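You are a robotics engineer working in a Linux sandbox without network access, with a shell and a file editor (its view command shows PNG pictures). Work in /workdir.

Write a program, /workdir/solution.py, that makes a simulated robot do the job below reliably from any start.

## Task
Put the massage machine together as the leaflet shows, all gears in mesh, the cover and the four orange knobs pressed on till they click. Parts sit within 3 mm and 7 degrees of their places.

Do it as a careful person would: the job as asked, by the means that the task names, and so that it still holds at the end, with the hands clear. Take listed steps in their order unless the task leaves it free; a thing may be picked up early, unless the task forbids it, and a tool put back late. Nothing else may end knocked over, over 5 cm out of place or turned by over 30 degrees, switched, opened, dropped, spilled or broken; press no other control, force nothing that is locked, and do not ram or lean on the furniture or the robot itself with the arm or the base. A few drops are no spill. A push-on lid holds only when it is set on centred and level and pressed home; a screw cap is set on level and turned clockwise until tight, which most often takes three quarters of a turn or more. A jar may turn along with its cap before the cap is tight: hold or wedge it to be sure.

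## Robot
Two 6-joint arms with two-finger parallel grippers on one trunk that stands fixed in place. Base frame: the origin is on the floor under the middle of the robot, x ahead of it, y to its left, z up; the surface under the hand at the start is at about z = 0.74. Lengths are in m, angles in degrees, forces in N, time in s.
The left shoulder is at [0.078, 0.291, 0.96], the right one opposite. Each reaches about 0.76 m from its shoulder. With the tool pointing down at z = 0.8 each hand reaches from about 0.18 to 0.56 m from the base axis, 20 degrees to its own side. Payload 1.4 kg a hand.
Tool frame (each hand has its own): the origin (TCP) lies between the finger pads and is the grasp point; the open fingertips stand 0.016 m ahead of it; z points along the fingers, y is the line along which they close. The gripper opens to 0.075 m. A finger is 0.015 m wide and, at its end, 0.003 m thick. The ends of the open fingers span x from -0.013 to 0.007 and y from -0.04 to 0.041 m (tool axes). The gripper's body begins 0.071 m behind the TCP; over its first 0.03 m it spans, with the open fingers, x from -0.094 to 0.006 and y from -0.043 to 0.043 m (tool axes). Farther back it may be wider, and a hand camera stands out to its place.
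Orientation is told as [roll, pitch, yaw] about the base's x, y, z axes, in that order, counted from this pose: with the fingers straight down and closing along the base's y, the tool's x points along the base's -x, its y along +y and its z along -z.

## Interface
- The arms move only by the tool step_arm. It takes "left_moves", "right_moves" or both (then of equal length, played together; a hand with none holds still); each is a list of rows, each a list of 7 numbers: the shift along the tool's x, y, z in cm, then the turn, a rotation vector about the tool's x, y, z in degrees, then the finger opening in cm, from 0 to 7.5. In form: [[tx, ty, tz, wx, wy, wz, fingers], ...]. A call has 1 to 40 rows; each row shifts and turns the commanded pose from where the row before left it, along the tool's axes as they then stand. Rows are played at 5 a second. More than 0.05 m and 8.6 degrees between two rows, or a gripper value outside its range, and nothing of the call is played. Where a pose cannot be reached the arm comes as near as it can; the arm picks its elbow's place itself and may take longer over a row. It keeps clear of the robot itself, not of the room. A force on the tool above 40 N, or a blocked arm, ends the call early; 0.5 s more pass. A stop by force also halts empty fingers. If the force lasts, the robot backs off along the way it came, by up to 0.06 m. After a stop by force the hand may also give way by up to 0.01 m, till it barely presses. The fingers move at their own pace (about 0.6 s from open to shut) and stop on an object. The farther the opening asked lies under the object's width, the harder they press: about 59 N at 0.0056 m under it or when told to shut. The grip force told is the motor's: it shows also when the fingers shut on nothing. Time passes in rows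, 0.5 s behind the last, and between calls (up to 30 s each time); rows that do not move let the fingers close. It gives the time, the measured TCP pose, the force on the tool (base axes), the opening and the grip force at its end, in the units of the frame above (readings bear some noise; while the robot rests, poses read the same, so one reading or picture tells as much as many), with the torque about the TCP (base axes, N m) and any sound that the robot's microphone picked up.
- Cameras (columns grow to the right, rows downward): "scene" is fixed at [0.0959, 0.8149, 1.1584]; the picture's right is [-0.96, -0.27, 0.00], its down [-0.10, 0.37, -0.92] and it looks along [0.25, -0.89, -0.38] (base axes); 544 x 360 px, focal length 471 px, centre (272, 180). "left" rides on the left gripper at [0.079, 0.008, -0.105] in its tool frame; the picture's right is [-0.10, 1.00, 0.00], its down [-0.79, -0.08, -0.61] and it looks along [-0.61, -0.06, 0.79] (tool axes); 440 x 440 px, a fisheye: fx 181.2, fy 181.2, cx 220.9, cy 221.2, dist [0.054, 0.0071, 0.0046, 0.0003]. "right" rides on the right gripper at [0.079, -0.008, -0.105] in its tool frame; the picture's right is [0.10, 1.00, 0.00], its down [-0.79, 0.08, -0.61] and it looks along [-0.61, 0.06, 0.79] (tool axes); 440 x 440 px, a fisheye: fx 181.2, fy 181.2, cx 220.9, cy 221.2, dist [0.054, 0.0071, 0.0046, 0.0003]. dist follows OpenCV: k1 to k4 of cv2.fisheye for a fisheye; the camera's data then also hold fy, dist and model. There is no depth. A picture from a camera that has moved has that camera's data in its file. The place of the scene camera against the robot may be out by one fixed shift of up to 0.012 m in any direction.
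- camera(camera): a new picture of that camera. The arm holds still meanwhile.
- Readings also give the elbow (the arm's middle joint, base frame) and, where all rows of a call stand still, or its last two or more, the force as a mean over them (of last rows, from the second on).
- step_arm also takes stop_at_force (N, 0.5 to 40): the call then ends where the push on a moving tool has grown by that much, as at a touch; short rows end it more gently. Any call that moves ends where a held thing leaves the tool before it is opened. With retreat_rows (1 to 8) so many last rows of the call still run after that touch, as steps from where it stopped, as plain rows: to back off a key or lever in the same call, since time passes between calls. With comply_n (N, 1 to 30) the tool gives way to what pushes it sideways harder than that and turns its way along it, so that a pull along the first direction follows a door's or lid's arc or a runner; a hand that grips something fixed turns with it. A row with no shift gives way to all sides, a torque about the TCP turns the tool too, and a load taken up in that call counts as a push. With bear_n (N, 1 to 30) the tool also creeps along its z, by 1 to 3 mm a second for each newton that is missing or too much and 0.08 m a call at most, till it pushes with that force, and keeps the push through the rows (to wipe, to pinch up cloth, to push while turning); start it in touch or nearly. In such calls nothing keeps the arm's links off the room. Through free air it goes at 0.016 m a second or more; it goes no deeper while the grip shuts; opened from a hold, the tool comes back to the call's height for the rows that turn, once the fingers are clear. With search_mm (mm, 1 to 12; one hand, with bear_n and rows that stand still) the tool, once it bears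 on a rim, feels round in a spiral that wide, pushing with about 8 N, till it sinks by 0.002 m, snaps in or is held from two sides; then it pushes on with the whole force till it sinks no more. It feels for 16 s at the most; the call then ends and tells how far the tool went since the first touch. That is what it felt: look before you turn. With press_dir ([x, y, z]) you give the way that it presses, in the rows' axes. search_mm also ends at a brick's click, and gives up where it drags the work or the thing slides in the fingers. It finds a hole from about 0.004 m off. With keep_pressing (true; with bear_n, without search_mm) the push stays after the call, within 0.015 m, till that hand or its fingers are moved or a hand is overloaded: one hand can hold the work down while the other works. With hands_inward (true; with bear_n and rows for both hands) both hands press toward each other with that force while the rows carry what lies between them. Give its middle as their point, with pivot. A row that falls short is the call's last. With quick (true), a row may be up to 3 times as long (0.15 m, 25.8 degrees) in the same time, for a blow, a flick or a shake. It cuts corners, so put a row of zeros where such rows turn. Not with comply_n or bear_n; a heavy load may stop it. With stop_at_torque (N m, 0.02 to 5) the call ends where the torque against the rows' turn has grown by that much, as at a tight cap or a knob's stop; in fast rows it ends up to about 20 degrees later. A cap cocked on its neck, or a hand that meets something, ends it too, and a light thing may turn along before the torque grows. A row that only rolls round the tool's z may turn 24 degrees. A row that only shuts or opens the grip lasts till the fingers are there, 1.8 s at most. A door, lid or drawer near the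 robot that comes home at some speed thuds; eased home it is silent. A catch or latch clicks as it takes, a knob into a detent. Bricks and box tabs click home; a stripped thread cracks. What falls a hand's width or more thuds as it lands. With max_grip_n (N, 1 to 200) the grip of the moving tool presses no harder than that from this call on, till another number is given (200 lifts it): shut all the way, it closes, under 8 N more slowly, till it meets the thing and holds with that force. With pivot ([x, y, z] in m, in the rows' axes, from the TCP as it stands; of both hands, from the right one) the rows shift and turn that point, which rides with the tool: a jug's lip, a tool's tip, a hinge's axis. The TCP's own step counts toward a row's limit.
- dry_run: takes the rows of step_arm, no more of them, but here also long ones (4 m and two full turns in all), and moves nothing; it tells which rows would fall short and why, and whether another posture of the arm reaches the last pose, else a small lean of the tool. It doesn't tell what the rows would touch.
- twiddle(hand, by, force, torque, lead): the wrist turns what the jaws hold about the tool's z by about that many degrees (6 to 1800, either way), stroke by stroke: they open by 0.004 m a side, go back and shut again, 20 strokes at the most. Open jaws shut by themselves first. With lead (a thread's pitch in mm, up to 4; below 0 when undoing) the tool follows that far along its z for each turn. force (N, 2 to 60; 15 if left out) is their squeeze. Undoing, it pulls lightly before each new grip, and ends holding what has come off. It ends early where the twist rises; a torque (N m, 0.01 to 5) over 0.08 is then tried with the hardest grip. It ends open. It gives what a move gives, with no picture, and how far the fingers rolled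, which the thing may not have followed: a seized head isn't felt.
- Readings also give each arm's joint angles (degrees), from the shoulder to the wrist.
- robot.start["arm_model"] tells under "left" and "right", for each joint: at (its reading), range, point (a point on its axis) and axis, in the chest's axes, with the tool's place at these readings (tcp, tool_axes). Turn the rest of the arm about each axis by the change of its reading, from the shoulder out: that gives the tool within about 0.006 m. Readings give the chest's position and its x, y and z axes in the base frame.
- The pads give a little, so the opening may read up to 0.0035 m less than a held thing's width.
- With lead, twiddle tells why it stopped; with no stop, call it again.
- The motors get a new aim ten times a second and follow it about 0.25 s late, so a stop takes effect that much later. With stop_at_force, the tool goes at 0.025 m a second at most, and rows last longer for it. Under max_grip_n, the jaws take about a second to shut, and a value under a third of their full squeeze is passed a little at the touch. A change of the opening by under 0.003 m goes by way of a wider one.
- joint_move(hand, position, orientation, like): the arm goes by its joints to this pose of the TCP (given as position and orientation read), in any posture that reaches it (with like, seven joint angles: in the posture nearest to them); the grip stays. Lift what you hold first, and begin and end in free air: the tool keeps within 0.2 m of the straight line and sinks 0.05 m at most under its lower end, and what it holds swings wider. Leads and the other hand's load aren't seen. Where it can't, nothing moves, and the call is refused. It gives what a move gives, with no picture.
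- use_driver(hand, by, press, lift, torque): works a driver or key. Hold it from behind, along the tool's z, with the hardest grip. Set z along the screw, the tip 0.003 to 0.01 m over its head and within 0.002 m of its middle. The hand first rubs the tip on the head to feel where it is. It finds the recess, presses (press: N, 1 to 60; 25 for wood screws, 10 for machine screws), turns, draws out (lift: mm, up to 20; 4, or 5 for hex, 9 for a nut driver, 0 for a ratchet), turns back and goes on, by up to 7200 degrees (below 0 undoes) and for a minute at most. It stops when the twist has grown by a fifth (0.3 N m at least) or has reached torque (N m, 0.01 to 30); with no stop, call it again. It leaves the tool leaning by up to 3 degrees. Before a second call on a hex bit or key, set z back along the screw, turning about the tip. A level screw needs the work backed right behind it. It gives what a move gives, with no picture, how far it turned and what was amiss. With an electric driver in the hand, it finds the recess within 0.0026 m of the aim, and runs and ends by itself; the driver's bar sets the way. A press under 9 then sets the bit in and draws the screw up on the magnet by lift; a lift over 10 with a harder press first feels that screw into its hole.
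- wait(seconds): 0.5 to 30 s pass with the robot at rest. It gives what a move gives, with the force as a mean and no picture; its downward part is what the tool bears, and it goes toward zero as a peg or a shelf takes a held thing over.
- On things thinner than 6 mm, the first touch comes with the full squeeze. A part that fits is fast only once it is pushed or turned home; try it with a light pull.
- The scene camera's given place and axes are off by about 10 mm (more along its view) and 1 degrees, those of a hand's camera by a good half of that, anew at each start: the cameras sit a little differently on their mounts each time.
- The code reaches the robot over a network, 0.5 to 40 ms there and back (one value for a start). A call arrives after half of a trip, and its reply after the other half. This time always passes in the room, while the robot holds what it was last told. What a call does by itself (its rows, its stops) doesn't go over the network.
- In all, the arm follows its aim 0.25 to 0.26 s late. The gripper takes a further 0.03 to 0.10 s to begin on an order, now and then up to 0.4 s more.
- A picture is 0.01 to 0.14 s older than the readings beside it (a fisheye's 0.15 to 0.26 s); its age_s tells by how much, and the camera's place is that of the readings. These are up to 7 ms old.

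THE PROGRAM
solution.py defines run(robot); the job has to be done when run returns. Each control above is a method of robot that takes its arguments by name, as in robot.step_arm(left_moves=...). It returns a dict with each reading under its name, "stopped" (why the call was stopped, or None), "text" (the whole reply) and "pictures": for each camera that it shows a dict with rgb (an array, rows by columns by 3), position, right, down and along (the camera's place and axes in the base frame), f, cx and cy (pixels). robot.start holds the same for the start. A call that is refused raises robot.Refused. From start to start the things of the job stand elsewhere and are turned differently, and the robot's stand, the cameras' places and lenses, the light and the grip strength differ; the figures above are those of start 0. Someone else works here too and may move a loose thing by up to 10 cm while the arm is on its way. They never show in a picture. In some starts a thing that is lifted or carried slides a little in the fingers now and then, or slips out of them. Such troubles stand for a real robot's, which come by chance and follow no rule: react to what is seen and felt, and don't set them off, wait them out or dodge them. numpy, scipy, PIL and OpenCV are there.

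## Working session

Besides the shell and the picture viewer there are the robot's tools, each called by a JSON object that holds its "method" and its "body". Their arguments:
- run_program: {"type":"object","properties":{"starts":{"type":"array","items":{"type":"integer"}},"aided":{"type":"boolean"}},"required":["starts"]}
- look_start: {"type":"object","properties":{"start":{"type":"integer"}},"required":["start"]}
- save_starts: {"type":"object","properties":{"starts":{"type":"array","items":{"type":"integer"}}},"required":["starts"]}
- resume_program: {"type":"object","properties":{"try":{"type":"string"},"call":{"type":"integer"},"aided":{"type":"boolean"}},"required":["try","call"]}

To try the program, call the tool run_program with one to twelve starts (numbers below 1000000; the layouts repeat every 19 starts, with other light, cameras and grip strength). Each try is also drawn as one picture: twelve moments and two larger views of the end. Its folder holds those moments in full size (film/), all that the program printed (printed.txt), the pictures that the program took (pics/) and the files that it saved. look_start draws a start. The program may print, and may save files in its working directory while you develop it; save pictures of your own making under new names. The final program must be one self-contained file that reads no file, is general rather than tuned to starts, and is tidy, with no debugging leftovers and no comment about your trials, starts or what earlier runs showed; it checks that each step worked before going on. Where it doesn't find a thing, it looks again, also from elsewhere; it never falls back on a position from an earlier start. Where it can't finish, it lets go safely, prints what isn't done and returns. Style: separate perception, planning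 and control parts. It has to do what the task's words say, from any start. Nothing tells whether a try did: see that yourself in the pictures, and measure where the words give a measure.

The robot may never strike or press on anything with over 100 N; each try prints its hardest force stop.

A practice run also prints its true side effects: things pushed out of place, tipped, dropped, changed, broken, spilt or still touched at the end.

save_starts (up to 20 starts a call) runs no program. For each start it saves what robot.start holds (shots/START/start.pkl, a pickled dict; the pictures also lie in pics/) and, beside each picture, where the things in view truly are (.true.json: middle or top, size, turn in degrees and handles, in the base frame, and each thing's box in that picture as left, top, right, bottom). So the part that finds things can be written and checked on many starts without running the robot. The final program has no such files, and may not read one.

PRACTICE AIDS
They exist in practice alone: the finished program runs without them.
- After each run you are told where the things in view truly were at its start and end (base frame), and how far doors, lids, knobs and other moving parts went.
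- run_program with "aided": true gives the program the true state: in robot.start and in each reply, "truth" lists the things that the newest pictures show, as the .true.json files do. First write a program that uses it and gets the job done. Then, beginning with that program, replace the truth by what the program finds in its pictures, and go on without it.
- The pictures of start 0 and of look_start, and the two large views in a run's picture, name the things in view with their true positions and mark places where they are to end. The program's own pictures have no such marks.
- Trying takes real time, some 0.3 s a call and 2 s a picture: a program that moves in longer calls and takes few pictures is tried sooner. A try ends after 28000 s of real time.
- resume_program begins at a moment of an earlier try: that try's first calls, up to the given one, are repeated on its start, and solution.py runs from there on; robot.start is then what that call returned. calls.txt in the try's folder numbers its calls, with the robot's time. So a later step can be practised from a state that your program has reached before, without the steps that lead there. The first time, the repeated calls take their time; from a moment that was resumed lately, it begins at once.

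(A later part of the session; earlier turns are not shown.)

```bash
cd /workdir; cat src/45_scene.py
```

```text
# ----------------------------------------------------------------------------
# Perception: what is known of the scene, and what a picture adds to it
# ----------------------------------------------------------------------------
HOUSING_SHAPE = housing_shape()
HOUSING_BOX = Prism(oblong(110, 75, 14.5, (2, 2)), 0, 50)
TABLE_LOW, TABLE_HIGH = np.array([140, -560]), np.array([790, 560])
FIRM = (0.4, 0.3, 0.2, 0.004, 0.02, 0.01)  # how far a held part gives at the fingertips ...
TIPPED = (4, 0.5, 0.2, 0.012, 0.07, 0.015)  # ... and how far once it has tipped


class Part:
    """`place` is in the base frame while the part is loose, the tool's while held, the housing's once mounted."""

    def __init__(self, kind, place):
        self.kind, self.place = kind, place
        self.sure = True  # whether it has been seen since it was gripped
        self.votes = np.zeros(6)  # of a drive gear: for the tooth that its square shaft points to

    def hulls(self, frame=np.eye(4)):
        return [apply(frame @ self.place, hull) for hull in self.kind.solid.hulls()]

    def weigh_turn(self, picture, fit):
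        """Settles how a drive gear's shaft is turned, by all pictures of it so far."""
        if self.kind is DRIVE:
            self.votes = self.votes + square_votes(picture, fit.seen)
            tooth = self.votes.argmax()
            self.place, self.votes = self.place @ pose(rot_z(tooth * 15 * DEG)), np.roll(self.votes, -tooth)


class Scene:
    def __init__(self):
        self.calibration = Calibration()
        self.machine_found = False
        self.leaflet = self.platform = None
        self.loose, self.mounted = [], []
        self.footing = []  # spots known to be on the table

    @property
    def housing(self):
        return self.calibration.housing

    @property
    def cover(self):
        return next((part for part in self.mounted if part.kind is COVER), None)

    def machine_shape(self):
        drives, discs = ([part.place for part in self.mounted if part.kind is kind] for kind in (DRIVE, DISC))
        return closed_shape(drives, discs) if self.cover else HOUSING_SHAPE

    def machine_height(self):
        return max([HOUSING_BOX.high] + [part.place[2, 3] + part.kind.solid.height for part in self.mounted])

    def mounted_hulls(self, kinds=KINDS):
        return [hull for part in self.mounted if part.kind in kinds for hull in part.hulls(self.housing)]

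    def foreseen(self, seats, kept):
        """The scene as it will be when these seats are filled, with loose parts of one kind kept."""
        future, kinds = copy.copy(self), {seat.kind for seat in seats} - {kept}
        future.mounted = self.mounted + [Part(seat.kind, seat.drawn) for seat in seats]
        future.loose = [part for part in self.loose if part.kind not in kinds]
        return future

    def track_machine(self, picture, arm):
        """Fits the machine near where it is expected, and learns from it where the hand truly is.

        Returns whether enough of it was seen to be sure of its place.
        """
        seen, doubt = self.calibration.expect(arm.hand, arm.q, arm.play)
        if not self.machine_found or picture.steepness(self.housing[:3, 3]) < 0.45:
            return False
        clear = picture.without(self.mounted_hulls([KNOB] if self.cover else KINDS))
        fit = fit_edges(clear, seen, self.machine_shape(), 4 * doubt, WIDEST)
        miss = change(seen, fit.seen)
        moved = miss @ np.linalg.solve(doubt + np.linalg.pinv(fit.info), miss) > 30
        sure = fit.both_ways(35) > 0.37 and fit.share(least=90) > 0.45
        if sure and moved:
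            self.calibration.loosen_housing((5, 5, 0.03))
        if sure or (fit.share(least=50) > 0.55 and not moved):
            self.calibration.learn(arm.hand, arm.q, arm.play, fit)
        return sure

    def search_machine(self, picture, arm):
        """Seeks the machine all over the picture."""
        guesses = [flat(x, y, yaw + turn) for x, y, yaw in box_places(picture, TABLE + 51, 10) for turn in (0, np.pi)]
        if self.mounted:
            guesses = [g for g in guesses if np.cos(yaw_of(g) - yaw_of(self.housing)) > 0]
        spread = (30, 30, 3, 0.01, 0.01, 0.1) if self.mounted else (30, 30, 30, 0.1, 0.1, 0.1)
        fits = [fit_edges(picture, inv(picture.pose) @ g, self.machine_shape(), spread, WIDEST) for g in guesses]
        fits = [f for f in fits if f.share(least=200) > 0.5 and f.both_ways(45) > 0.37
                and (self.mounted or f.share(RIDGE, VALLEY) > 0.35)]
        if not fits:
            return False
        fit = max(fits, key=lambda f: f.share(least=200) + f.share(RIDGE, VALLEY))
        self.calibration.set_housing(picture.pose @ fit.seen)
        self.calibration.learn(arm.hand, arm.q, arm.play, fit)
        self.machine_found = True
        return True

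    def machine_hulls(self):
        return [apply(self.housing, np.vstack([HOUSING_BOX.at(0), HOUSING_BOX.at(54)]))] + self.mounted_hulls()

    def table_only(self, picture):
        """The picture without the machine, the leaflet and the platform."""
        face = leaflet_points(self.leaflet, np.linspace(-215, 215, 12), np.linspace(3, 310, 8)[:, None])
        return picture.without([face.reshape(-1, 3)] + self.machine_hulls()).without_platform(self.platform)

    def view_of(self, picture, place):
        """The picture without what may stand in front of a place on the table."""
        part, eye = apply(inv(self.housing), [place[:3, 3], picture.pose[:3, 3]])[:, :2]
        in_front = (np.minimum(np.abs(part), eye * np.sign(part)) > HOUSING_BOX.outline.max(0)).any()
        return picture.without([] if in_front else self.machine_hulls()).without_platform(self.platform)

    def missing(self, kind):
        return kind.count - sum(part.kind is kind for part in self.mounted + self.loose)

    def take_stock(self, pictures):
        """Finds all that stands on the table anew."""
        if self.leaflet is None:
            self.leaflet, self.platform = find_leaflet(pictures), find_platform(pictures)
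        pictures, self.loose = [self.table_only(picture) for picture in pictures], []
        for kind in KINDS:
            if self.missing(kind):
                places = find_parts(pictures, kind, TABLE_LOW, TABLE_HIGH, self.missing(kind))
                self.loose += [Part(kind, place) for place in places]
        for part, picture in itertools.product([part for part in self.loose if part.kind is DRIVE], pictures):
            fit = DRIVE.fit(picture, part.place, (3, 3, 1, 0.006, 0.006, 0.03))
            if fit.share(least=100) > 0.5 and np.linalg.norm(fit.seen[:3, 3]) < 300:
                part.weigh_turn(picture, fit)
        self.footing += [point[:2] for part in self.loose for point in np.vstack(part.hulls())]

    def see_loose(self, picture, part, turn_known):
        """Fits a loose part where it is expected. Returns whether it is there."""
        picture, kind, place = self.view_of(picture, part.place), part.kind, upright(part.place)
        if turn_known:
            fits = [kind.fit(picture, place @ shift(*at), (4, 4, 1, 0.006, 0.006, 0.05))
                    for at in ((0, 0), *circle(5, count=4))]
            fit = max(fits, key=lambda f: f.share(least=40))
        else:
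            fit = kind.seek(picture, place)
        if fit.share(least=40) < 0.45:
            return False
        moved = change(place, fit.place)
        teeth = round(moved[5] / (15 * DEG)) if kind is DRIVE else 0
        place = upright(fit.place) @ pose(rot_z(-teeth * 15 * DEG))
        fit = kind.fit(picture, place, (6, 6, 1.3, 0.004, 0.004, 0.05), 0.012)
        part.place = upright(fit.place) @ shift(z=fit.place[2, 3] - TABLE)
        part.votes = part.votes * (np.linalg.norm(moved[:2]) < 10)
        part.weigh_turn(picture, fit)
        return True

    def hides(self, picture, part):
        """Whether the platform or the machine covers much of a loose part."""
        pixels = picture.pixels(np.vstack(part.hulls()))
        return self.view_of(picture, part.place).shows(pixels).sum() < 0.6 * picture.shows(pixels).sum()

    def seek_loose(self, picture, part):
        """Seeks a part that is no longer in its place round about it."""
        at = part.place[:2, 3]
        others = [other.place[:2, 3] for other in self.loose if other is not part]
        for place in find_parts([self.table_only(picture)], part.kind, at - 130, at + 130, part.kind.count):
            if all(np.linalg.norm(place[:2, 3] - other) > 25 for other in others):
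                part.place, part.votes = place, np.zeros(6)
                return True
        return False

    def see_gripped(self, picture, arm):
        """Finds how a part that has not been lifted yet lies in the shut fingers."""
        part = arm.load
        part.place[1, 3] -= apply(part.place, (0, 0, part.kind.level))[1]
        fit = part.kind.fit(picture, arm.tool @ part.place, (2, 2, 0.7, 0.01, 0.01, 0.1), 0.02)
        part.sure = fit.share(least=25) > 0.35 and not self.hides(picture, Part(part.kind, fit.place))
        if part.sure:
            part.place = inv(arm.tool) @ fit.place
            part.weigh_turn(picture, fit)
        return part.sure

    def see_held(self, picture, arm):
        """Follows a part that may have slid down or tipped in the fingers. Returns whether it was seen."""
        part, tips = arm.load, shift(z=14)
        sliding = covariance((0, 0, 3, 0, 0, 0) if part.sure else (2, 2, 3, 0, 0, 0.1))

        def fit(slid, tipped, spread, size_doubt, passes):
            place = arm.tool @ tips @ pose(rot_y(tipped * DEG)) @ inv(arm.tool @ tips) @ shift(z=-slid) @ arm.tool
            doubt = doubt_at(inv(part.place) @ tips, spread) + sliding
            return part.kind.fit(picture, place @ part.place, doubt, size_doubt, passes)

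        fits = [fit(slid, 0, FIRM, 0.04 if part.sure else 0.015, NARROW) for slid in (0, 5, 10)]
        if part.kind is COVER and fits[0].share() < 0.62:
            fits += [fit(slid, tipped, TIPPED, 0.01, WIDEST) for slid in (0, 7, 13) for tipped in range(-32, 33, 8)]
        best = max(fits, key=lambda f: f.share(least=25) + 0.05 * (f is fits[0]))
        seen = best.share(least=25) > (0.46 if part.kind is COVER else 0.35)
        if seen:
            part.place, part.sure = inv(arm.tool) @ best.place, True
        return seen

    def see_in_seat(self, picture, kind, goal):
        """Place in the housing of a part that stands at or straight over its goal, or None."""
        fits = [kind.fit(picture, self.housing @ shift(z=z) @ goal, (0.6, 0.6, 3, 0.01, 0.01, 0.08)) for z in (0, 5, 10)]
        fit = max(fits, key=lambda f: f.share(least=25))
        return inv(self.housing) @ fit.place if fit.share(least=25) > 0.3 else None
```

```bash
cd /workdir; cat src/50_planning.py
```

```text
# ----------------------------------------------------------------------------
# Planning: where each part belongs, how to hold it and which way to go
# ----------------------------------------------------------------------------
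POISE = 15  # the open hand takes a last look this high over its grasp


class Grip:
    """A way to hold a kind of part.

    `width` lies between the fingers, which come down wider by `spare`; `tip` is the fingertips' height
    over the part's foot, and `yaws` are the hand's turns against the part. A hand that comes down
    turned on by `skew` turns the part that far as it shuts. The part's axis lies `back` of the fingertips'.
    """

    def __init__(self, width, tip, yaws=range(0, 360, 15), spare=20, skew=0, back=0):
        self.width, self.tip, self.yaws, self.skew, self.back = width, tip, np.radians(yaws), skew * DEG, back
        self.wide, self.ajar = width + spare, width + 7
        self.cost = 10 * abs(self.skew) + back / 2

    def fits(self, opening):
        """Whether the reading of the shut fingers, whose pads give a little, tells of this hold."""
        return abs(opening + 1 - self.width) < 3

    def tool(self, yaw, lean):
        """The tool's pose in the part's axes."""
        return tool_pose((0, 0, self.tip + 5.5 * abs(np.sin(lean))), yaw, lean) @ shift(self.back, 0, -16)


GRIPS = {BATTERY: [Grip(22, 17, (0, 180)), Grip(52, 17, (90, 270)),
                   *[Grip(22, 17, (0, 180), 36, skew) for skew in (-35, -20, 20, 35)]],
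         MOTOR: [Grip(14, 31, spare=9.5)], IDLER: [Grip(16, 10, spare=9.5)], DRIVE: [Grip(22, 13)],
         COVER: [Grip(21, 10.5, (90, 270))], KNOB: [Grip(28.6, 5.5), Grip(28.6, 9.5, back=3)],
         DISC: [Grip(22.5, 8.5, [a + b for a in (0, 180) for b in range(-45, 46, 15)])]}
DEPTH = {BATTERY: 11.5, MOTOR: 11.5, IDLER: 12, DRIVE: 12, COVER: 7, DISC: 10, KNOB: 9}  # from first touch to home
TEETH = {MOTOR: 10, IDLER: 12, DRIVE: 24}
LEANS = np.radians([0, 10, 20, 30, 40, 50, -4, -8, -16, -24])


class Seat:
    """A part's place in the housing as the leaflet shows it; `mate` is the seat that it meshes with or sits on."""

    def __init__(self, kind, x, y, z, yaw=0.0, mate=None):
        self.kind, self.drawn, self.mate = kind, flat(x, y, yaw * DEG, z), mate
        self.part = None

    def goal(self):
        """The place, adapted to how the mate truly sits."""
        if self.mate is None or self.mate.part is None:
            return self.drawn
        mate, yaw = self.mate.part.place, yaw_of(self.drawn)
        if self.kind is KNOB:
            return mate @ inv(self.mate.drawn) @ self.drawn
        if self.kind is DISC:
            return self.drawn @ pose(rot_z(wrap(yaw_of(mate) - yaw, DRIVE.period)))
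        own, other = TEETH[self.kind], TEETH[self.mate.kind]
        way = np.arctan2(*(self.drawn - self.mate.drawn)[1::-1, 3])
        meshed = way + np.pi + (np.pi - other * (yaw_of(mate) - way)) / own
        return self.drawn @ pose(rot_z(wrap(meshed - yaw, 2 * np.pi / own)))


def alike(kind, place):
    """The place in all turns in which a part looks the same."""
    step = 15 * DEG if kind is KNOB else kind.period
    return [place @ pose(rot_z(k * step)) for k in range(round(2 * np.pi / step))]


def leaflet_steps():
    """The seats in the leaflet's order; those of one step may be filled in any order."""
    motor = Seat(MOTOR, *MOTOR_RING, 6.6, 18)
    idler = Seat(IDLER, POSTS[1], 0, 27.2, 15, motor)
    idlers = [idler, Seat(IDLER, POSTS[2], 0, 27.2, 0, idler)]
    drives = [Seat(DRIVE, POSTS[0], 0, 27.2, 0, idlers[0]), Seat(DRIVE, POSTS[3], 0, 27.2, 7.5, idlers[1])]
    discs = [Seat(DISC, POSTS[0], 0, 58.2, 0, drives[0]), Seat(DISC, POSTS[3], 0, 58.2, 97.5, drives[1])]
    knobs = [Seat(KNOB, *apply(disc.drawn, (x, 0, 6.3)), mate=disc) for disc in discs for x in (-29, 29)]
    return [[Seat(BATTERY, 0, -42.75, 6.6)], [motor], idlers[:1], idlers[1:], drives, [Seat(COVER, 0, 0, 43.7)],
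            discs, knobs]


def hand_points(opening):
    """Points on the gripper, its camera and the wrist, in the tool's axes."""
    edges = np.linspace(FINGER, np.roll(FINGER, -1, 0), 8, endpoint=False).reshape(-1, 3)
    thick = np.interp(edges[:, 2], (-62, -52, -29, -6, 16), (26, 23, 14.3, 7.1, 2.9))
    finger = np.vstack([edges * (1, 0, 1), np.c_[edges[:, 0], thick * np.clip(1 + edges[:, 0] / 80, 0, 1), edges[:, 2]]])
    points = [(finger + (0, opening / 2, 0)) * (1, s, 1) for s in (1, -1)]
    points += [Prism(oblong(50, 45, 0, (6, 6)) - (44, 0), 0, 0).at(z) for z in (-66, -100)]
    points += [Prism(oblong(25, 85, 0, (8, 3)) - (40, 0), 0, 0).at(z) for z in (-105, -135)]
    points += [Prism(circle(45, (-44, 0), 12), 0, 0).at(z) for z in (-135, -170, -210)]
    points += [[(x, y, z) for x, z in ((88, -97), (68, -112), (106, -117), (86, -133)) for y in (-22, 0, 22)]]
    return np.vstack(points + [np.linspace((0, 0, -115), (70, 0, -105), 6)])


class Relief:
    """Heights of all that a hand must keep clear of, grown by several margins."""

    CELL, CORNER = 2.0, np.array([40, -720])
    MARGINS, COSTS = (2, 4, 8, 16), (np.inf, 3, 1, 0.3)

    def __init__(self, scene, but=None):
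        heights = np.zeros((720, 450), np.float32)
        inner = oblong(106, 71, 11, (2, 2))[::-1]
        wall = np.vstack([HOUSING_BOX.outline, HOUSING_BOX.outline[:1], inner, inner[:1]])
        tops = [Prism(wall, 0, 0).at(50)] + [Prism(circle(6, (x, 0), 8), 0, 0).at(39) for x in POSTS]
        tops = [apply(scene.housing, top) for top in tops]
        for parts, frame in ((scene.loose, np.eye(4)), (scene.mounted, scene.housing)):
            tops += [apply(frame @ part.place, prism.at(prism.high))
                     for part in parts if part is not but for prism in part.kind.solid.prisms]
        tops += [Prism(circle(62, shoulder_of(hand)[:2]), 0, 0).at(TABLE + 400) for hand in SIDE]
        for up in np.arange(0, 310, 5):
            strip = leaflet_points(scene.leaflet, np.array([-220, 220]), up + 5) - scene.leaflet[:3, 0] * 6
            tops.append(np.vstack([strip, strip[::-1] + scene.leaflet[:3, 0] * 60]))
        for top in sorted(tops, key=lambda top: top[0, 2]):
            corners = np.rint((top[:, :2] - self.CORNER) / self.CELL * 16).astype(np.int32)
            cv2.fillPoly(heights, [corners], float(top[0, 2] - TABLE), shift=4)
        heights[:, 0] = 400
        self.to_platform, self.grown = inv(scene.platform), []
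        for margin in self.MARGINS:
            size = 2 * int(margin / self.CELL) + 1
            grown = cv2.dilate(heights, cv2.getStructuringElement(cv2.MORPH_ELLIPSE, (size, size)))
            self.grown.append(grown + np.where(grown > 0, margin / 2, 1))

    def crowding(self, points):
        cells = np.clip(np.rint((points[:, :2] - self.CORNER) / self.CELL).astype(int), 0, (449, 719))
        ahead, _, z = apply(self.to_platform, points).T
        gap = np.hypot(np.maximum(ahead, 0), z - np.clip(z, *PLATFORM)).min()
        return next((cost for margin, cost, grown in zip(self.MARGINS, self.COSTS, self.grown)
                     if gap < margin or (z - TABLE < grown[cells[:, 1], cells[:, 0]]).any()), 0)


class Plan:
    """A hand's way of taking a part to a seat, or first to one of some `stops` on the table."""

    def __init__(self, cost, part, hand, grip, yaw, lean):
        self.cost, self.part, self.hand, self.grip, self.lean = cost, part, hand, grip, lean
        self.heading = yaw_of(part.place) + yaw + grip.skew
        self.seat = self.stops = self.origin = self.hold = None

    def is_like(self, other):
        return self.hand == other.hand and self.grip is other.grip and abs(wrap(self.heading - other.heading)) < 20 * DEG

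    def held(self):
        """The part's place in the tool's axes, with the hand's heading kept as far as the grip allows."""
        yaw = self.heading - self.grip.skew - yaw_of(self.part.place)
        return inv(self.grip.tool(min(self.grip.yaws, key=lambda allowed: abs(wrap(allowed - yaw))), self.lean))

    def grasp(self):
        """The tool's pose for the part's latest place."""
        return self.part.place @ pose(rot_z(self.grip.skew)) @ inv(self.held())


class Planner:
    def __init__(self, scene):
        self.scene, self.calibration = scene, scene.calibration

    def room(self, hand, tool):
        return joint_room(self.calibration.joints(hand, tool, 3))

    def pose_cost(self, hand, tool, points, relief, rise=35):
        """How awkward it is to come down to this pose."""
        cost = relief.crowding(apply(tool, points))
        if cost == np.inf:
            return cost
        room = self.room(hand, tool)
        if room > 3 * DEG:
            room = min(room, self.room(hand, shift(z=rise) @ tool))
        return cost + max(0, 3 - room / (7 * DEG)) if room > 3 * DEG else np.inf

    def plans(self, part, goals, lean_cost):
        """All ways of carrying a part to one of these goals in the base frame, the best first."""
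        relief, plans = Relief(self.scene, part), []
        unturned = flat(*goals[0][:2, 3], 0, goals[0][2, 3])
        for grip, hand, lean in itertools.product(GRIPS[part.kind], SIDE, LEANS):
            wide, ajar = hand_points(grip.wide), hand_points(grip.ajar)

            @functools.cache
            def put_cost(step):
                return self.pose_cost(hand, unturned @ grip.tool(step * 5 * DEG, lean), ajar, relief)

            for yaw in grip.yaws:
                cost = self.pose_cost(hand, part.place @ grip.tool(yaw + grip.skew, lean), wide, relief)
                if cost < np.inf:
                    cost += min(put_cost(round(wrap(yaw_of(goal) + yaw) / (5 * DEG))) for goal in goals)
                    cost += lean_cost * lean ** 2 + (lean < 0) + grip.cost
                    plans.append(Plan(cost, part, hand, grip, yaw, lean))
        return sorted((plan for plan in plans if plan.cost < np.inf), key=lambda plan: plan.cost)

    def can_take(self, part):
        relief, grip = Relief(self.scene, part), GRIPS[part.kind][0]
        points = hand_points(grip.wide)
        return any(self.pose_cost(hand, part.place @ grip.tool(yaw, lean), points, relief) < 3
                   for lean, hand, yaw in itertools.product(LEANS, SIDE, grip.yaws))

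    def to_seat(self, part, seat):
        plans = self.plans(part, alike(part.kind, self.scene.housing @ seat.goal()), 10)
        for plan in plans:
            plan.seat = seat
        return plans

    def free_spots(self, part):
        """Places on the table, amid those where things have stood, with room round them."""
        relief = Relief(self.scene, part)
        hull = cv2.convexHull(np.float32(self.scene.footing))
        grid = [np.array(at) for at in itertools.product(range(200, 660, 12), range(-400, 400, 12))
                if cv2.pointPolygonTest(hull, at, True) > 0.5 * part.kind.solid.radius]
        for room in (14, 4):
            ring = np.vstack([circle(r, count=40) for r in np.linspace(0, part.kind.solid.radius + room, 6)])
            spots = [at for at in grid if relief.crowding(np.c_[ring + at, np.full(len(ring), TABLE + 2)]) <= 1]
            if len(spots) > 20:
                break
        return spots

    def via_table(self, part, seat, later):
        """Ways of first setting the part down where the `later` planner can take it on to the seat."""
        ends = part.place[:3, 3], (self.scene.housing @ seat.drawn)[:3, 3]
        shoulders = [min(map(shoulder_of, SIDE), key=lambda s: np.linalg.norm(s - end))[:2] for end in ends]

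        def stretch(spot):
            return max(abs(np.linalg.norm(spot - shoulder) - 420) for shoulder in shoulders)

        options, tried, place = [], [], part.place
        for spot in sorted(self.free_spots(part), key=stretch):
            if len(tried) == 6 or any(np.linalg.norm(spot - other) < 45 for other in tried):
                continue
            tried.append(spot)
            for turn in np.arange(0, part.kind.period, 45 * DEG)[:1 if part.kind is KNOB else 4]:
                part.place = stop = flat(*spot, yaw_of(self.scene.housing @ seat.drawn) + turn)
                onward = later.to_seat(part, seat)
                part.place = place
                for plan in self.plans(part, alike(part.kind, stop), 1.5)[:5] if onward else []:
                    plan.cost, plan.seat, plan.stops = plan.cost + onward[0].cost + 2, seat, alike(part.kind, stop)
                    options.append(plan)
        return options

    def ranked(self, part, seat):
        plans = self.to_seat(part, seat)
        if not plans or plans[0].cost > 4:
            plans += self.via_table(part, seat, self)
        return sorted(plans, key=lambda plan: plan.cost)

    def best_turn(self, hand, grip, held, goals):
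        """Of goals in the base frame that look alike, the index of the one best reached with a part held so."""
        relief, points = Relief(self.scene), hand_points(grip.ajar)
        for higher in (0, 4):
            tools = [shift(z=higher) @ goal @ inv(held) for goal in goals]
            costs = [self.pose_cost(hand, tool, points, relief) for tool in tools]
            rolls = [self.calibration.joints(hand, tool)[5] if cost < np.inf else 0 for tool, cost in zip(tools, costs)]
            if min(costs) < np.inf:
                return int(np.argmin(costs + 0.3 * np.square(rolls)))
        return None

    def outline(self, plan):
        """The main poses of a plan, the low ones a little too low and too near the robot."""
        grasp, held = plan.grasp(), plan.held()
        goals = plan.stops or alike(plan.part.kind, self.scene.housing @ plan.seat.goal())
        put = goals[self.best_turn(plan.hand, plan.grip, held, goals) or 0] @ inv(held)
        poses = []
        for low in (grasp, put):
            high = self.within_reach(plan.hand, shift(z=60) @ low)
            poses += [high, shift(-7, 0, -8) @ low, high]
        return poses

    def viewpoint(self, plan):
        """A pose over the part from which the camera sees it past the platform."""
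        tool = shift(z=plan.part.kind.solid.height + 22) @ plan.grasp()
        eye = apply(inv(self.scene.platform) @ tool, nominal_mount(plan.hand)[:3, 3])
        tool = self.within_reach(plan.hand, shift(x=max(0, 10 - eye[0])) @ tool)
        relief, points = Relief(self.scene), hand_points(plan.grip.wide)
        rise = next((z for z in range(0, 80, 10) if relief.crowding(apply(shift(z=z) @ tool, points)) < 1), 0)
        return self.within_reach(plan.hand, shift(z=rise) @ tool)

    def release_opening(self, arm, grip):
        relief = Relief(self.scene)
        openings = np.linspace(grip.wide, grip.ajar, 4)
        return min(openings, key=lambda width: max(1, relief.crowding(apply(arm.tool, hand_points(width)))))

    def within_reach(self, hand, tool, radius=700):
        """The pose, drawn toward the shoulder as far as is needed."""
        away = (tool[:3, 3] - shoulder_of(hand)) * (1, 1, 0)
        distance = np.linalg.norm(away)
        for new in np.arange(min(distance, radius), 100, -5):
            drawn = pose(at=away * (new / distance - 1)) @ tool
            if self.room(hand, drawn) > 3 * DEG:
                return drawn
        return tool

    def route(self, arm, target):
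        """Poses to pass on the way to a target: up, across and down."""
        points = hand_points(max(arm.opening, arm.asked_opening))
        if arm.load:
            points = np.vstack([points] + arm.load.hulls())
        relief, start, best = Relief(self.scene), arm.tool, (np.inf, None)
        for height, radius in itertools.product((45, 75, 105, 140, 190), (700, 440, 360)):
            ends = [shift(z=max(0, TABLE + height - apply(tool, points)[:, 2].min())) @ tool for tool in (start, target)]
            way = [self.within_reach(arm.hand, end, r) for end, r in zip(np.repeat(ends, 2, 0), (700, radius, radius, 700))]
            stations = [self.calibration.joints(arm.hand, tool) for tool in way]
            if min(joint_room(q) for q in stations) < 0:
                continue
            passed = np.vstack([np.linspace(a, b, 3 + int(np.abs(b - a).max() / (2.5 * DEG)))
                                for a, b in zip(stations, stations[1:])])
            crowding = relief.crowding(np.vstack([apply(self.calibration.tool(arm.hand, q), points) for q in passed]))
            if best[1] is None or crowding < best[0]:
                best = (crowding, way)
            if crowding == 0:
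                break
        return (best[1] or []) + [target]
```

```bash
cd /workdir; cat src/60_control.py
```

```text
# ----------------------------------------------------------------------------
# Control: moving the soft arms to true poses
# ----------------------------------------------------------------------------
LAGS = np.radians([[0.22, 1.1, 0.4, 0.55, 0.45, 0.38],  # how far each joint stops short, turning back ...
                   [0.22, 0.75, 0.35, 0.55, 0.45, 0.38]])  # ... and turning on
CREEP_LAGS = np.radians([0, 1.0, 0.55, -0.55, 0, 0])  # the same while the hand sinks slowly
KICKED = (0, 3, 4, 5)  # the joints that answer well to a short kick
KICK_DEAD = np.radians([0.45, 0, 0, 0.3, 0.55, 0.25])  # a kick moves a joint only beyond this ...
KICK_GAIN = np.array([0.37, 1, 1, 0.42, 0.5, 0.45])  # ... and then by this share
KICK_SCATTER = 0.08 * DEG
STRETCHED = -25 * DEG  # beyond this angle of the elbow the arm takes longer to come to rest


class Trouble(Exception):
    """A step did not go as planned."""


class Lost(Trouble):
    """A thing is not where it was."""


class Slipped(Lost):
    """A held thing has left the fingers."""


class Arm:
    def __init__(self, rig, hand):
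        self.rig, self.hand, self.calibration = rig, hand, rig.calibration
        self.aim = self.reading()
        self.q, self.play = inverse(hand, self.aim), np.zeros(6)
        self.asked_opening, self.load, self.lags = 75.0, None, LAGS.copy()
        first = Picture(rig.reply["pictures"][hand])
        self.calibration.mounts[hand] = find_mount(first, hand, self.opening)[0]
        first.hide([apply(inv(self.calibration.mount(hand)), o) for o in gripper_outlines(self.opening)])
        self.gains, self.told_mounts = first.table_gains(), []

    def _value(self, name):
        return self.rig.reply[f"{self.hand}_{name}"]

    def reading(self):
        turn = Rotation.from_euler("xyz", self._value("orientation"), degrees=True).as_matrix()
        return pose(turn @ DOWN, np.array(self._value("position")) * 1000)

    @property
    def opening(self):
        return self._value("grip_width") * 1000

    @property
    def tool(self):
        return self.calibration.tool(self.hand, self.q, self.play)

    @property
    def aimed(self):
        return inverse(self.hand, self.aim)

    def update(self, reading):
        q = inverse(self.hand, reading)
        if q is None:
            return
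        way = np.linalg.norm(change(forward(self.hand, self.q), reading) * (1, 1, 1, 150, 150, 150))
        if way > 0.6:
            self.calibration.travelled(self.hand, way)
            self.play = np.clip(self.play + (q - self.q) / SLACK, -1, 1)
        self.q = q

    def picture(self):
        picture = Picture(self.rig.call("camera", camera=self.hand)["pictures"][self.hand], self.gains)
        self.told_mounts.append(change(nominal_mount(self.hand), inv(self.reading()) @ picture.told))
        self.update(picture.told @ inv(nominal_mount(self.hand) @ nudge(np.mean(self.told_mounts, 0))))
        picture.pose = self.calibration.camera(self.hand, self.q, self.play)
        picture.hide([apply(inv(self.calibration.mount(self.hand)), o) for o in gripper_outlines(self.opening)])
        return picture

    def joints(self, tool):
        q = self.calibration.joints(self.hand, tool)
        if joint_room(q) < 0:
            raise Trouble(f"the {self.hand} hand cannot reach there")
        return q

    def rows(self, path):
        tools = [self.aim] + [forward(self.hand, q) for q in path]
        steps = [change(a, b) for a, b in zip(tools, tools[1:])]
        return [[*(s[:3] / 10).tolist(), *np.degrees(s[3:]).tolist(), self.asked_opening / 10] for s in steps]

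    def step(self, path, **options):
        """Plays joint poses, one a row, and gives the reply."""
        reply = self.rig.call("step_arm", **{f"{self.hand}_moves": self.rows(path)}, **options)
        self.aim = forward(self.hand, path[-1])
        if reply["stopped"] or "out of reach" in reply["text"] or "bear_n" in options:
            self.anchor()
        if "left the tool" in (reply["stopped"] or ""):
            raise Slipped(f"a part slipped out of the {self.hand} hand")
        return reply

    def run(self, path, **options):
        for first in range(0, len(path), 40):
            reply = self.step(path[first:first + 40], **options)
            if reply["stopped"] or "out of reach" in reply["text"]:
                raise Trouble(f"the {self.hand} hand was stopped: {reply['stopped'] or 'out of reach'}")

    def anchor(self):
        """Sets the command to where the arm stands."""
        self.aim = self.reading()
        self.rig.call("joint_move", hand=self.hand, position=self._value("position"),
                      orientation=self._value("orientation"), like=self._value("joint angles"))

    def spaced(self, stations, step):
        """Rows along straight lines in joint space, easing out slowly enough for the soft arm not to swing."""
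        stations = [self.aimed] + list(stations)
        dense = np.vstack([np.linspace(a, b, 8, endpoint=False) for a, b in zip(stations, stations[1:])]
                          + [stations[-1]])
        tools = [forward(self.hand, q) for q in dense]
        moves = np.array([change(a, b) for a, b in zip(tools, tools[1:])])
        needs = (np.linalg.norm(moves[:, :3], axis=1) / step, np.linalg.norm(moves[:, 3:], axis=1) / (7.5 * DEG),
                 np.abs(np.diff(dense, axis=0))[:, :3].max(1) / (5 * DEG))
        rows = np.r_[0, np.cumsum(np.max(needs, 0) + 1e-9)]
        for count in itertools.count(1):
            pace = np.minimum(np.minimum(0.5 * np.arange(1, count + 1), 0.25 * np.arange(count, 0, -1)), 1)
            if pace.sum() >= rows[-1]:
                marks = np.cumsum(pace) / pace.sum() * rows[-1]
                return list(np.stack([np.interp(marks, rows, column) for column in dense.T], 1))

    def move(self, *tools, step=40.0):
        """Goes through these poses, aiming beyond each by the joints' lag, and learns that lag anew."""
        stations, last, play, joints = [], self.q, self.play, np.arange(6)
        for tool in tools:
            q = self.joints(tool)
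            play = np.clip(play + (q + SLACK * play - last) / (0.5 * SLACK), -1, 1)
            leg, last = q + SLACK * play - last, q + SLACK * play
            stations.append(last + np.tanh(leg / (0.2 * DEG)) * self.lags[(leg > 0) * 1, joints])
        path, before = self.spaced(stations, step), self.q
        self.run(path + path[-1:] * (3 if last[2] < STRETCHED else 1))
        swung = ((self.q - before) * np.sign(leg) > 0.6 * DEG) & (np.abs(leg) > 0.2 * DEG)
        used = (leg[swung] > 0) * 1, joints[swung]
        lags = np.clip((self.aimed - self.q) * np.sign(leg), 0, 2 * LAGS[0])[swung]
        self.lags[used] += 0.6 * (lags - self.lags[used])

    def straight(self, tool, step=20.0):
        start = self.tool
        count = 1 + int(np.linalg.norm(change(start, tool)[:3]) / 15)
        self.move(*[between(start, tool, (k + 1) / count) for k in range(count)], step=step)

    def trim(self, tool, tolerance, rounds=3):
        """Kicks the joints that help most, till the fingertips or the load's foot lie within the tolerance."""
        level = pose(at=(tool @ (self.load.place if self.load else shift(z=16)))[:3, 3])

        def miss(q):
            return change(level, self.calibration.tool(self.hand, q, self.play) @ inv(tool) @ level) * (1, 1, 0, 20, 20, 30)

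        for _ in range(rounds):
            error = miss(self.q)
            slope = np.array([miss(self.q + 1e-4 * axis) - error for axis in np.eye(6)]).T / 1e-4
            best, wanted = error @ error, np.zeros(6)
            for count in (1, 2, 3):
                for joints in itertools.combinations(KICKED, count):
                    used = np.isin(range(6), joints)
                    turns = -np.linalg.lstsq(slope * used, error, rcond=None)[0] * used
                    cost = np.sum((error + slope @ turns) ** 2) + np.sum((slope * used * (KICK_SCATTER + 0.2 * np.abs(turns))) ** 2)
                    if cost < best:
                        best, wanted = cost, turns
            if error @ error < tolerance ** 2 or not wanted.any():
                return
            way = np.sign(wanted)
            wanted = np.clip(wanted + SLACK * (way - self.play) * np.abs(way), -1.2 * DEG, 1.2 * DEG)
            rest = np.where(way == 0, self.aimed, self.q + wanted)
            kick = np.where(way == 0, rest, self.q + wanted / KICK_GAIN + way * KICK_DEAD)
            self.run([kick, rest, np.where(np.arange(6) == 3, wanted + self.aimed, rest)])

    def grip(self, opening, **options):
        self.asked_opening = float(np.clip(opening, 0, 75))
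        self.run([self.aimed] * 2, **options)

    def bear(self, force, rows=8, shifts=()):
        """Presses straight down with a force, meanwhile shifting the tool's pose in the base frame."""
        start = self.calibration.tool(self.hand, self.q)
        down = change(forward(self.hand, self.q), forward(self.hand, self.joints(shift(z=-5) @ start)))[:3]
        path = [self.joints(move @ start) + CREEP_LAGS for move in shifts] or [self.q + CREEP_LAGS]
        self.step(path + path[-1:] * (rows - len(path)), bear_n=force, press_dir=unit(down).tolist())

    def can_pass(self, tools):
        """Asks the robot whether the arm gets through these poses without meeting itself."""
        stations = [self.aimed] + [self.calibration.joints(self.hand, tool) for tool in tools]
        if min(joint_room(q) for q in stations) < 0:
            return False
        path = [q for a, b in zip(stations, stations[1:]) for q in np.linspace(a, b, 4)[1:]]
        reply = self.rig.call("dry_run", **{f"{self.hand}_moves": self.rows(path)})
        return "would fall short" not in reply["text"]


class Rig:
    """The robot with its latest readings."""

    def __init__(self, robot, calibration):
        self.robot, self.reply, self.calibration = robot, robot.start, calibration
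        self.clicks = 0
        self.arms = {hand: Arm(self, hand) for hand in SIDE}

    def call(self, name, **arguments):
        try:
            reply = getattr(self.robot, name)(**arguments)
        except self.robot.Refused as refusal:
            raise Trouble(f"{name} was refused: {refusal}") from refusal
        self.clicks += any(sound in str(reply.get("heard")) for sound in ("snap", "click"))
        if "left_position" in reply:
            self.reply = reply
            for arm in self.arms.values():
                arm.update(arm.reading())
        return reply
```

```bash
cd /workdir; cat src/70_job.py
```

```text
# ----------------------------------------------------------------------------
# The job: look round, then fetch, put in and check one part after the other
# ----------------------------------------------------------------------------
SURVEY = ((40, 50, 930, 20, 0), (-20, 170, 890, -25, 0), (60, 330, 900, -20, 15), (130, 170, 890, 15, 25),
          (110, 0, 880, 35, 20), (10, -40, 860, -30, 5))  # ahead of and beside the machine, height, yaw, lean
SCATTER = (30, 30, 15, 15, 8)  # how far a repeated survey strays from these
LOOKOUTS = ((0, 0), (55, 35), (0, 70), (70, 60), (-30, 40))  # to see past a held part: ahead of its seat, higher
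SETBACKS = 8  # so many may happen in one step of the leaflet


class Job:
    def __init__(self, robot):
        self.scene = Scene()
        self.planner = Planner(self.scene)
        self.rig = Rig(robot, self.scene.calibration)
        self.steps = leaflet_steps()
        self.parked, self.failed, self.plan = set(), [], None
        self.random = np.random.default_rng(0)

    def look(self, arm, search=False):
        """Takes a picture and learns from the machine in it. Gives the picture and whether the machine was seen."""
        picture = arm.picture()
        clear = picture.without(arm.load.hulls(arm.tool)) if arm.load else picture
        seen = self.scene.track_machine(clear, arm) or (search and self.scene.search_machine(clear, arm))
        picture.pose = self.scene.calibration.camera(arm.hand, arm.q, arm.play)
        return picture, seen

    def go(self, arm, target):
        arm.move(*(self.planner.route(arm, target) if self.scene.leaflet is not None else [target]))

    def park(self, arm):
        if arm.hand not in self.parked:
            self.go(arm, tool_pose((270, 420 * SIDE[arm.hand], 950)))
            self.parked.add(arm.hand)

    def make_way(self, arm):
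        for other in self.rig.arms.values():
            if other is not arm:
                self.park(other)

    def travel(self, arm, target):
        self.make_way(arm)
        self.parked.discard(arm.hand)
        self.go(arm, target)

    def rise(self, arm, height):
        arm.straight(self.planner.within_reach(arm.hand, shift(z=height) @ arm.tool))

    def survey(self, earlier, scatter):
        """Looks at the whole table with both hands and takes stock. Gives the views, with the earlier ones."""
        scene, views = self.scene, list(earlier)
        for arm in self.rig.arms.values():
            views.append((self.look(arm, search=True)[0], arm.hand, arm.q, arm.play))
        for hand, arm in self.rig.arms.items():
            arm.asked_opening = 75
            for ahead, beside, z, yaw, lean in SURVEY + self.random.uniform(-1, 1, (6, 5)) * SCATTER * scatter:
                at = scene.housing[:3, 3] + (ahead, SIDE[hand] * beside, z - TABLE)
                azimuth = np.arctan2(*(at - shoulder_of(hand))[1::-1])
                view = tool_pose(at, azimuth + SIDE[hand] * yaw * DEG, lean * DEG)
                self.travel(arm, self.planner.within_reach(hand, view))
                views.append((self.look(arm, search=True)[0], hand, arm.q, arm.play))
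        if not scene.machine_found:
            raise Lost("the housing was not found")
        for picture, *posture in views:
            picture.pose = scene.calibration.camera(*posture)
        scene.take_stock([view[0] for view in views])
        return views

    def choose(self, plans, kind):
        """The best of the plans that the robot finds clear of its own body."""
        plans.sort(key=lambda plan: plan.cost + 0.3 * (plan.hand in self.parked) + sum(map(plan.is_like, self.failed)))
        for plan in plans:
            arm = self.rig.arms[plan.hand]
            self.make_way(arm)
            if arm.can_pass(self.planner.outline(plan)):
                return plan
        raise Lost(f"no {kind.name} was found within reach")

    def approach(self, kind, make_plans):
        """Brings a hand over a part whose place has just been seen. Gives the plan."""
        for _ in range(4):
            plan = self.choose(make_plans(), kind)
            arm, part, before = self.rig.arms[plan.hand], plan.part, plan.part.place
            arm.asked_opening = plan.grip.wide
            self.travel(arm, self.planner.viewpoint(plan))
            picture, _ = self.look(arm)
            if self.scene.see_loose(picture, part, False):
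                moved = change(before, part.place)
                turned = 0 if kind in (KNOB, MOTOR, IDLER) else wrap(moved[5], kind.period)
                if np.linalg.norm(moved[:2]) < 12 and abs(turned) < 0.15:
                    return plan
            elif not self.scene.seek_loose(picture, part):
                raise Lost(f"the {kind.name} is no longer in its place")
        raise Trouble(f"the {kind.name} does not keep its place")

    def pick(self, plan):
        arm, part, scene = self.rig.arms[plan.hand], plan.part, self.scene
        if np.linalg.norm((arm.tool - plan.grasp())[:2, 3]) > 12:
            arm.straight(shift(z=(arm.tool - plan.grasp())[2, 3]) @ plan.grasp())
        arm.straight(shift(z=POISE) @ plan.grasp())
        picture, _ = self.look(arm)
        if not (scene.see_loose(picture, part, True) or scene.hides(picture, part)):
            raise Trouble(f"the {part.kind.name} is not between the fingers")
        arm.trim(shift(z=POISE) @ plan.grasp(), 2)
        for _ in range(3):
            arm.straight(plan.grasp())
            if (arm.tool - plan.grasp())[2, 3] < 2.5:
                break
        arm.trim(plan.grasp(), 2.5)
        arm.grip(0)
        if not plan.grip.fits(arm.opening):
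            raise Trouble(f"the {part.kind.name} was not gripped")
        scene.loose.remove(part)
        plan.origin = upright(part.place)
        part.place, arm.load = inv(arm.tool) @ part.place @ pose(rot_z(plan.grip.skew)), part
        scene.see_gripped(self.look(arm)[0], arm)
        plan.hold = part.place
        self.rise(arm, 30)
        if not plan.grip.fits(arm.opening):
            raise Slipped(f"the {part.kind.name} slipped out of the fingers")

    def let_go(self, arm, grip):
        """Opens the hand and lifts it off the part."""
        part, arm.load = arm.load, None
        part.place = arm.tool @ part.place
        above = shift(z=part.kind.solid.height - grip.tip + 16) @ arm.tool
        for _ in range(3):
            try:
                arm.grip(self.planner.release_opening(arm, grip))
                arm.straight(self.planner.within_reach(arm.hand, above))
                break
            except Slipped:
                continue
        return part

    def set_down(self, plan, stops):
        """Sets the held part on the table; one that has tipped too far to be levelled rights itself there."""
        arm = self.rig.arms[plan.hand]

        def low_over(stop, height):
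            holds = [between(arm.load.place, plan.hold, share) for share in (0, 0.5, 1)]
            tool = max((stop @ inv(hold) for hold in holds), key=lambda t: min(self.planner.room(arm.hand, t), DEG))
            return shift(z=TABLE + height - apply(tool @ arm.load.place, arm.load.kind.solid.base)[:, 2].min()) @ tool

        stop = stops[self.planner.best_turn(arm.hand, plan.grip, plan.hold, stops) or 0]
        self.travel(arm, low_over(stop, 30))
        self.scene.see_held(self.look(arm)[0], arm)
        arm.straight(low_over(stop, 5))
        arm.bear(3 if tilt_of(arm.tool @ arm.load.place) < 4 * DEG else 8, 8)
        part = self.let_go(arm, plan.grip)
        part.place = upright(part.place)
        self.scene.loose.append(part)

    def held_over(self, arm, goal):
        """Where the held part's foot is against its goal, in the housing's axes."""
        return (inv(self.scene.housing) @ arm.tool @ arm.load.place - goal)[:3, 3]

    def tool_over(self, arm, goal, height, aside=(0, 0)):
        return self.scene.housing @ shift(*aside, height) @ goal @ inv(arm.load.place)

    def hover(self, plan, ahead=0, higher=0):
        """Brings the held part over its seat, or near it. Gives its goal in the housing."""
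        arm, scene, kind = self.rig.arms[plan.hand], self.scene, plan.seat.kind
        goals = alike(kind, plan.seat.goal())
        index = self.planner.best_turn(arm.hand, plan.grip, arm.load.place, [scene.housing @ g for g in goals])
        if index is None:
            raise Trouble(f"the {kind.name} cannot be put in as it is held")
        goal = goals[index]
        tool = self.tool_over(arm, goal, max(scene.machine_height() + 10 - goal[2, 3], DEPTH[kind] + 20) + higher)
        tool = pose(at=-ahead * unit(tool[:3, 0] * (1, 1, 0))) @ tool
        self.travel(arm, self.planner.within_reach(arm.hand, tool))
        return goal

    def carry(self, plan):
        """Brings the held part over its seat, with a look at the machine on the way. Gives its goal."""
        arm = self.rig.arms[plan.hand]
        for lookout in LOOKOUTS[plan.seat.kind is COVER:]:
            goal = self.hover(plan, *lookout)
            picture, seen = self.look(arm, search=True)
            self.scene.see_held(picture, arm)
            if seen:
                return goal if np.linalg.norm(self.held_over(arm, goal)[:2]) < 10 else self.hover(plan)
        raise Trouble("the machine was not seen")

    def line_up(self, arm, goal, height, aside=(0, 0)):
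        """Brings the held part level and straight over its goal."""
        kind = arm.load.kind
        for _ in range(3):
            arm.straight(self.tool_over(arm, goal, height, aside))
            if not self.scene.see_held(self.look(arm)[0], arm) and kind is COVER:
                raise Trouble("the cover is not seen in the fingers")
            miss = change(shift(*aside, height) @ goal, inv(self.scene.housing) @ arm.tool @ arm.load.place)
            if np.linalg.norm(miss[:2]) < 7 and np.linalg.norm(miss[3:]) < (3 if kind is COVER else 7) * DEG:
                return arm.trim(self.tool_over(arm, goal, height, aside), 0.7)
        raise Trouble(f"the {kind.name} does not come over its seat")

    def wiggle(self, arm, force):
        """Presses while the held part is led round a small circle and turned to and fro."""
        foot = pose(at=(arm.tool @ arm.load.place)[:3, 3])
        turn = {IDLER: 6, DRIVE: 4, DISC: 5}.get(arm.load.kind, 1.5) * DEG
        moves = [flat(4 * np.cos(a), 4 * np.sin(a), turn * np.sin(a / 2), 0) for a in np.linspace(0, 4 * np.pi, 15)]
        arm.bear(force, 20, [foot @ move @ inv(foot) for move in moves + [np.eye(4)]])

    def is_home(self, arm, goal):
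        felt = self.held_over(arm, goal)[2]
        place = self.scene.see_in_seat(self.look(arm)[0], arm.load.kind, goal)
        return felt < 2.5 if place is None else felt < 6 and place[2, 3] - goal[2, 3] < 2.5

    def insert(self, arm, goal):
        """Lowers the held part into its seat and presses it home."""
        kind, depth = arm.load.kind, DEPTH[arm.load.kind]
        if kind is COVER:
            self.line_up(arm, goal, 31)
        aside, clicks = np.zeros(2), self.rig.clicks
        for attempt in range(6):
            if self.held_over(arm, goal)[2] > depth + 26 or attempt:
                arm.straight(self.tool_over(arm, goal, depth + 18))
            self.line_up(arm, goal, depth + 5, aside)
            arm.bear(6)
            touch = self.held_over(arm, goal)
            if touch[2] > 2 and self.rig.clicks == clicks:
                self.wiggle(arm, 6)
            for force in (14, 28):
                if kind is COVER and self.rig.clicks == clicks and self.held_over(arm, goal)[2] < depth - 2:
                    arm.bear(force, 12)
            if self.rig.clicks > clicks or (kind is not COVER and self.is_home(arm, goal)):
                return
            aside = np.clip(aside - 0.6 * touch[:2], -2.5, 2.5)
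            self.rise(arm, depth + 4 - self.held_over(arm, goal)[2])
        raise Trouble(f"the {kind.name} does not go in")

    def press_on(self, arm, goal):
        """Presses on a knob with the shut fingertips, so that it can follow its pin, till it clicks."""
        clicks = self.rig.clicks
        arm.grip(0)
        for force in (10, 18, 28):
            top = apply(self.scene.housing @ goal, (0, 0, KNOB.solid.height + 5))
            tip = (np.clip(-40 * arm.tool[2, 0], -4, 4), 0, 16)
            over = pose(arm.tool[:3, :3], top - arm.tool[:3, :3] @ tip)
            arm.straight(over)
            arm.trim(over, 1.5)
            arm.bear(force, 12)
            self.rise(arm, 20)
            if self.rig.clicks > clicks:
                return
        raise Trouble("the knob does not click")

    def put_in(self, plan):
        arm, scene, seat = self.rig.arms[plan.hand], self.scene, plan.seat
        goal, clicks = self.carry(plan), self.rig.clicks
        self.insert(arm, goal)
        part = self.let_go(arm, plan.grip)
        part.place, seat.part = goal, part
        scene.mounted.append(part)
        if part.kind is KNOB and self.rig.clicks == clicks:
            self.press_on(arm, goal)
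        place = scene.see_in_seat(self.look(arm)[0], part.kind, goal)
        if place is not None and part.kind is not KNOB:
            part.place = goal @ pose(rot_z(yaw_of(inv(goal) @ place)))

    def free_hand(self):
        """After a setback: puts a part that is still held back where it was, and lifts the hand."""
        plan = self.plan
        if plan is None:
            return
        arm = self.rig.arms[plan.hand]
        if arm.load and plan.grip.fits(arm.opening):
            self.rise(arm, 30)
            self.set_down(plan, alike(plan.part.kind, plan.origin))
        else:
            arm.load = None
            arm.grip(plan.grip.wide)
            self.rise(arm, 45)
        self.failed.append(plan)
        self.plan = None

    def fetch(self, kind, make_plans):
        """Takes a part to its seat, or to a stop on its way there."""
        self.plan = plan = self.approach(kind, make_plans)
        self.pick(plan)
        if plan.stops:
            self.set_down(plan, plan.stops)
        else:
            self.put_in(plan)
        self.plan = None

    def fill(self, seat):
        while seat.part is None:
            self.fetch(seat.kind, lambda: [plan for part in self.scene.loose if part.kind is seat.kind
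                                           for plan in self.planner.ranked(part, seat)[:40]])

    def clear_the_way(self):
        """Moves those discs and knobs to freer spots that the finished machine would put out of reach."""
        for index in (-2, -1):
            seat = self.steps[index][0]
            ahead = [other for step in self.steps[:len(self.steps) + index + 1] for other in step
                     if other is not seat and other.part is None]
            later = Planner(self.scene.foreseen(ahead, seat.kind))
            for part in [part for part in self.scene.loose if part.kind is seat.kind]:
                if not later.can_take(part) and self.planner.via_table(part, seat, later):
                    self.fetch(seat.kind, lambda: self.planner.via_table(part, seat, later))

    def find_all(self):
        """Looks round, and again from elsewhere while a part is missing."""
        views = []
        for scatter in (bool(self.scene.loose), 1, 1):
            views = self.survey(views, scatter)
            if not any(map(self.scene.missing, KINDS)):
                break

    def do_step(self, seats):
        """Fills the seats of one step of the leaflet, and starts anew after a setback."""
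        lost = not self.scene.loose
        for setback in itertools.count():
            try:
                self.free_hand()
                if lost:
                    self.find_all()
                    lost = False
                if seats[0].kind in (DRIVE, COVER) and setback < 2:
                    self.clear_the_way()
                for seat in np.roll(seats, -setback):
                    self.fill(seat)
                return
            except Trouble as trouble:
                print("SETBACK", trouble)
                lost = lost or isinstance(trouble, Lost) or setback % 3 == 2
                if setback == SETBACKS:
                    raise

    def withdraw(self):
        """Lets go of what is still held, and takes both hands away."""
        for action in (self.free_hand, *[functools.partial(self.park, arm) for arm in self.rig.arms.values()]):
            try:
                action()
            except Trouble as trouble:
                print("While withdrawing:", trouble)

    def left_to_do(self):
        return [seat.kind.name for seats in self.steps for seat in seats if seat.part is None]


def run(robot):
    job = Job(robot)
    try:
        for seats in job.steps:
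            job.do_step(seats)
    except Trouble as trouble:
        print(f"Stopped because {trouble}. Not put in: {', '.join(job.left_to_do())}.")
    job.withdraw()
```

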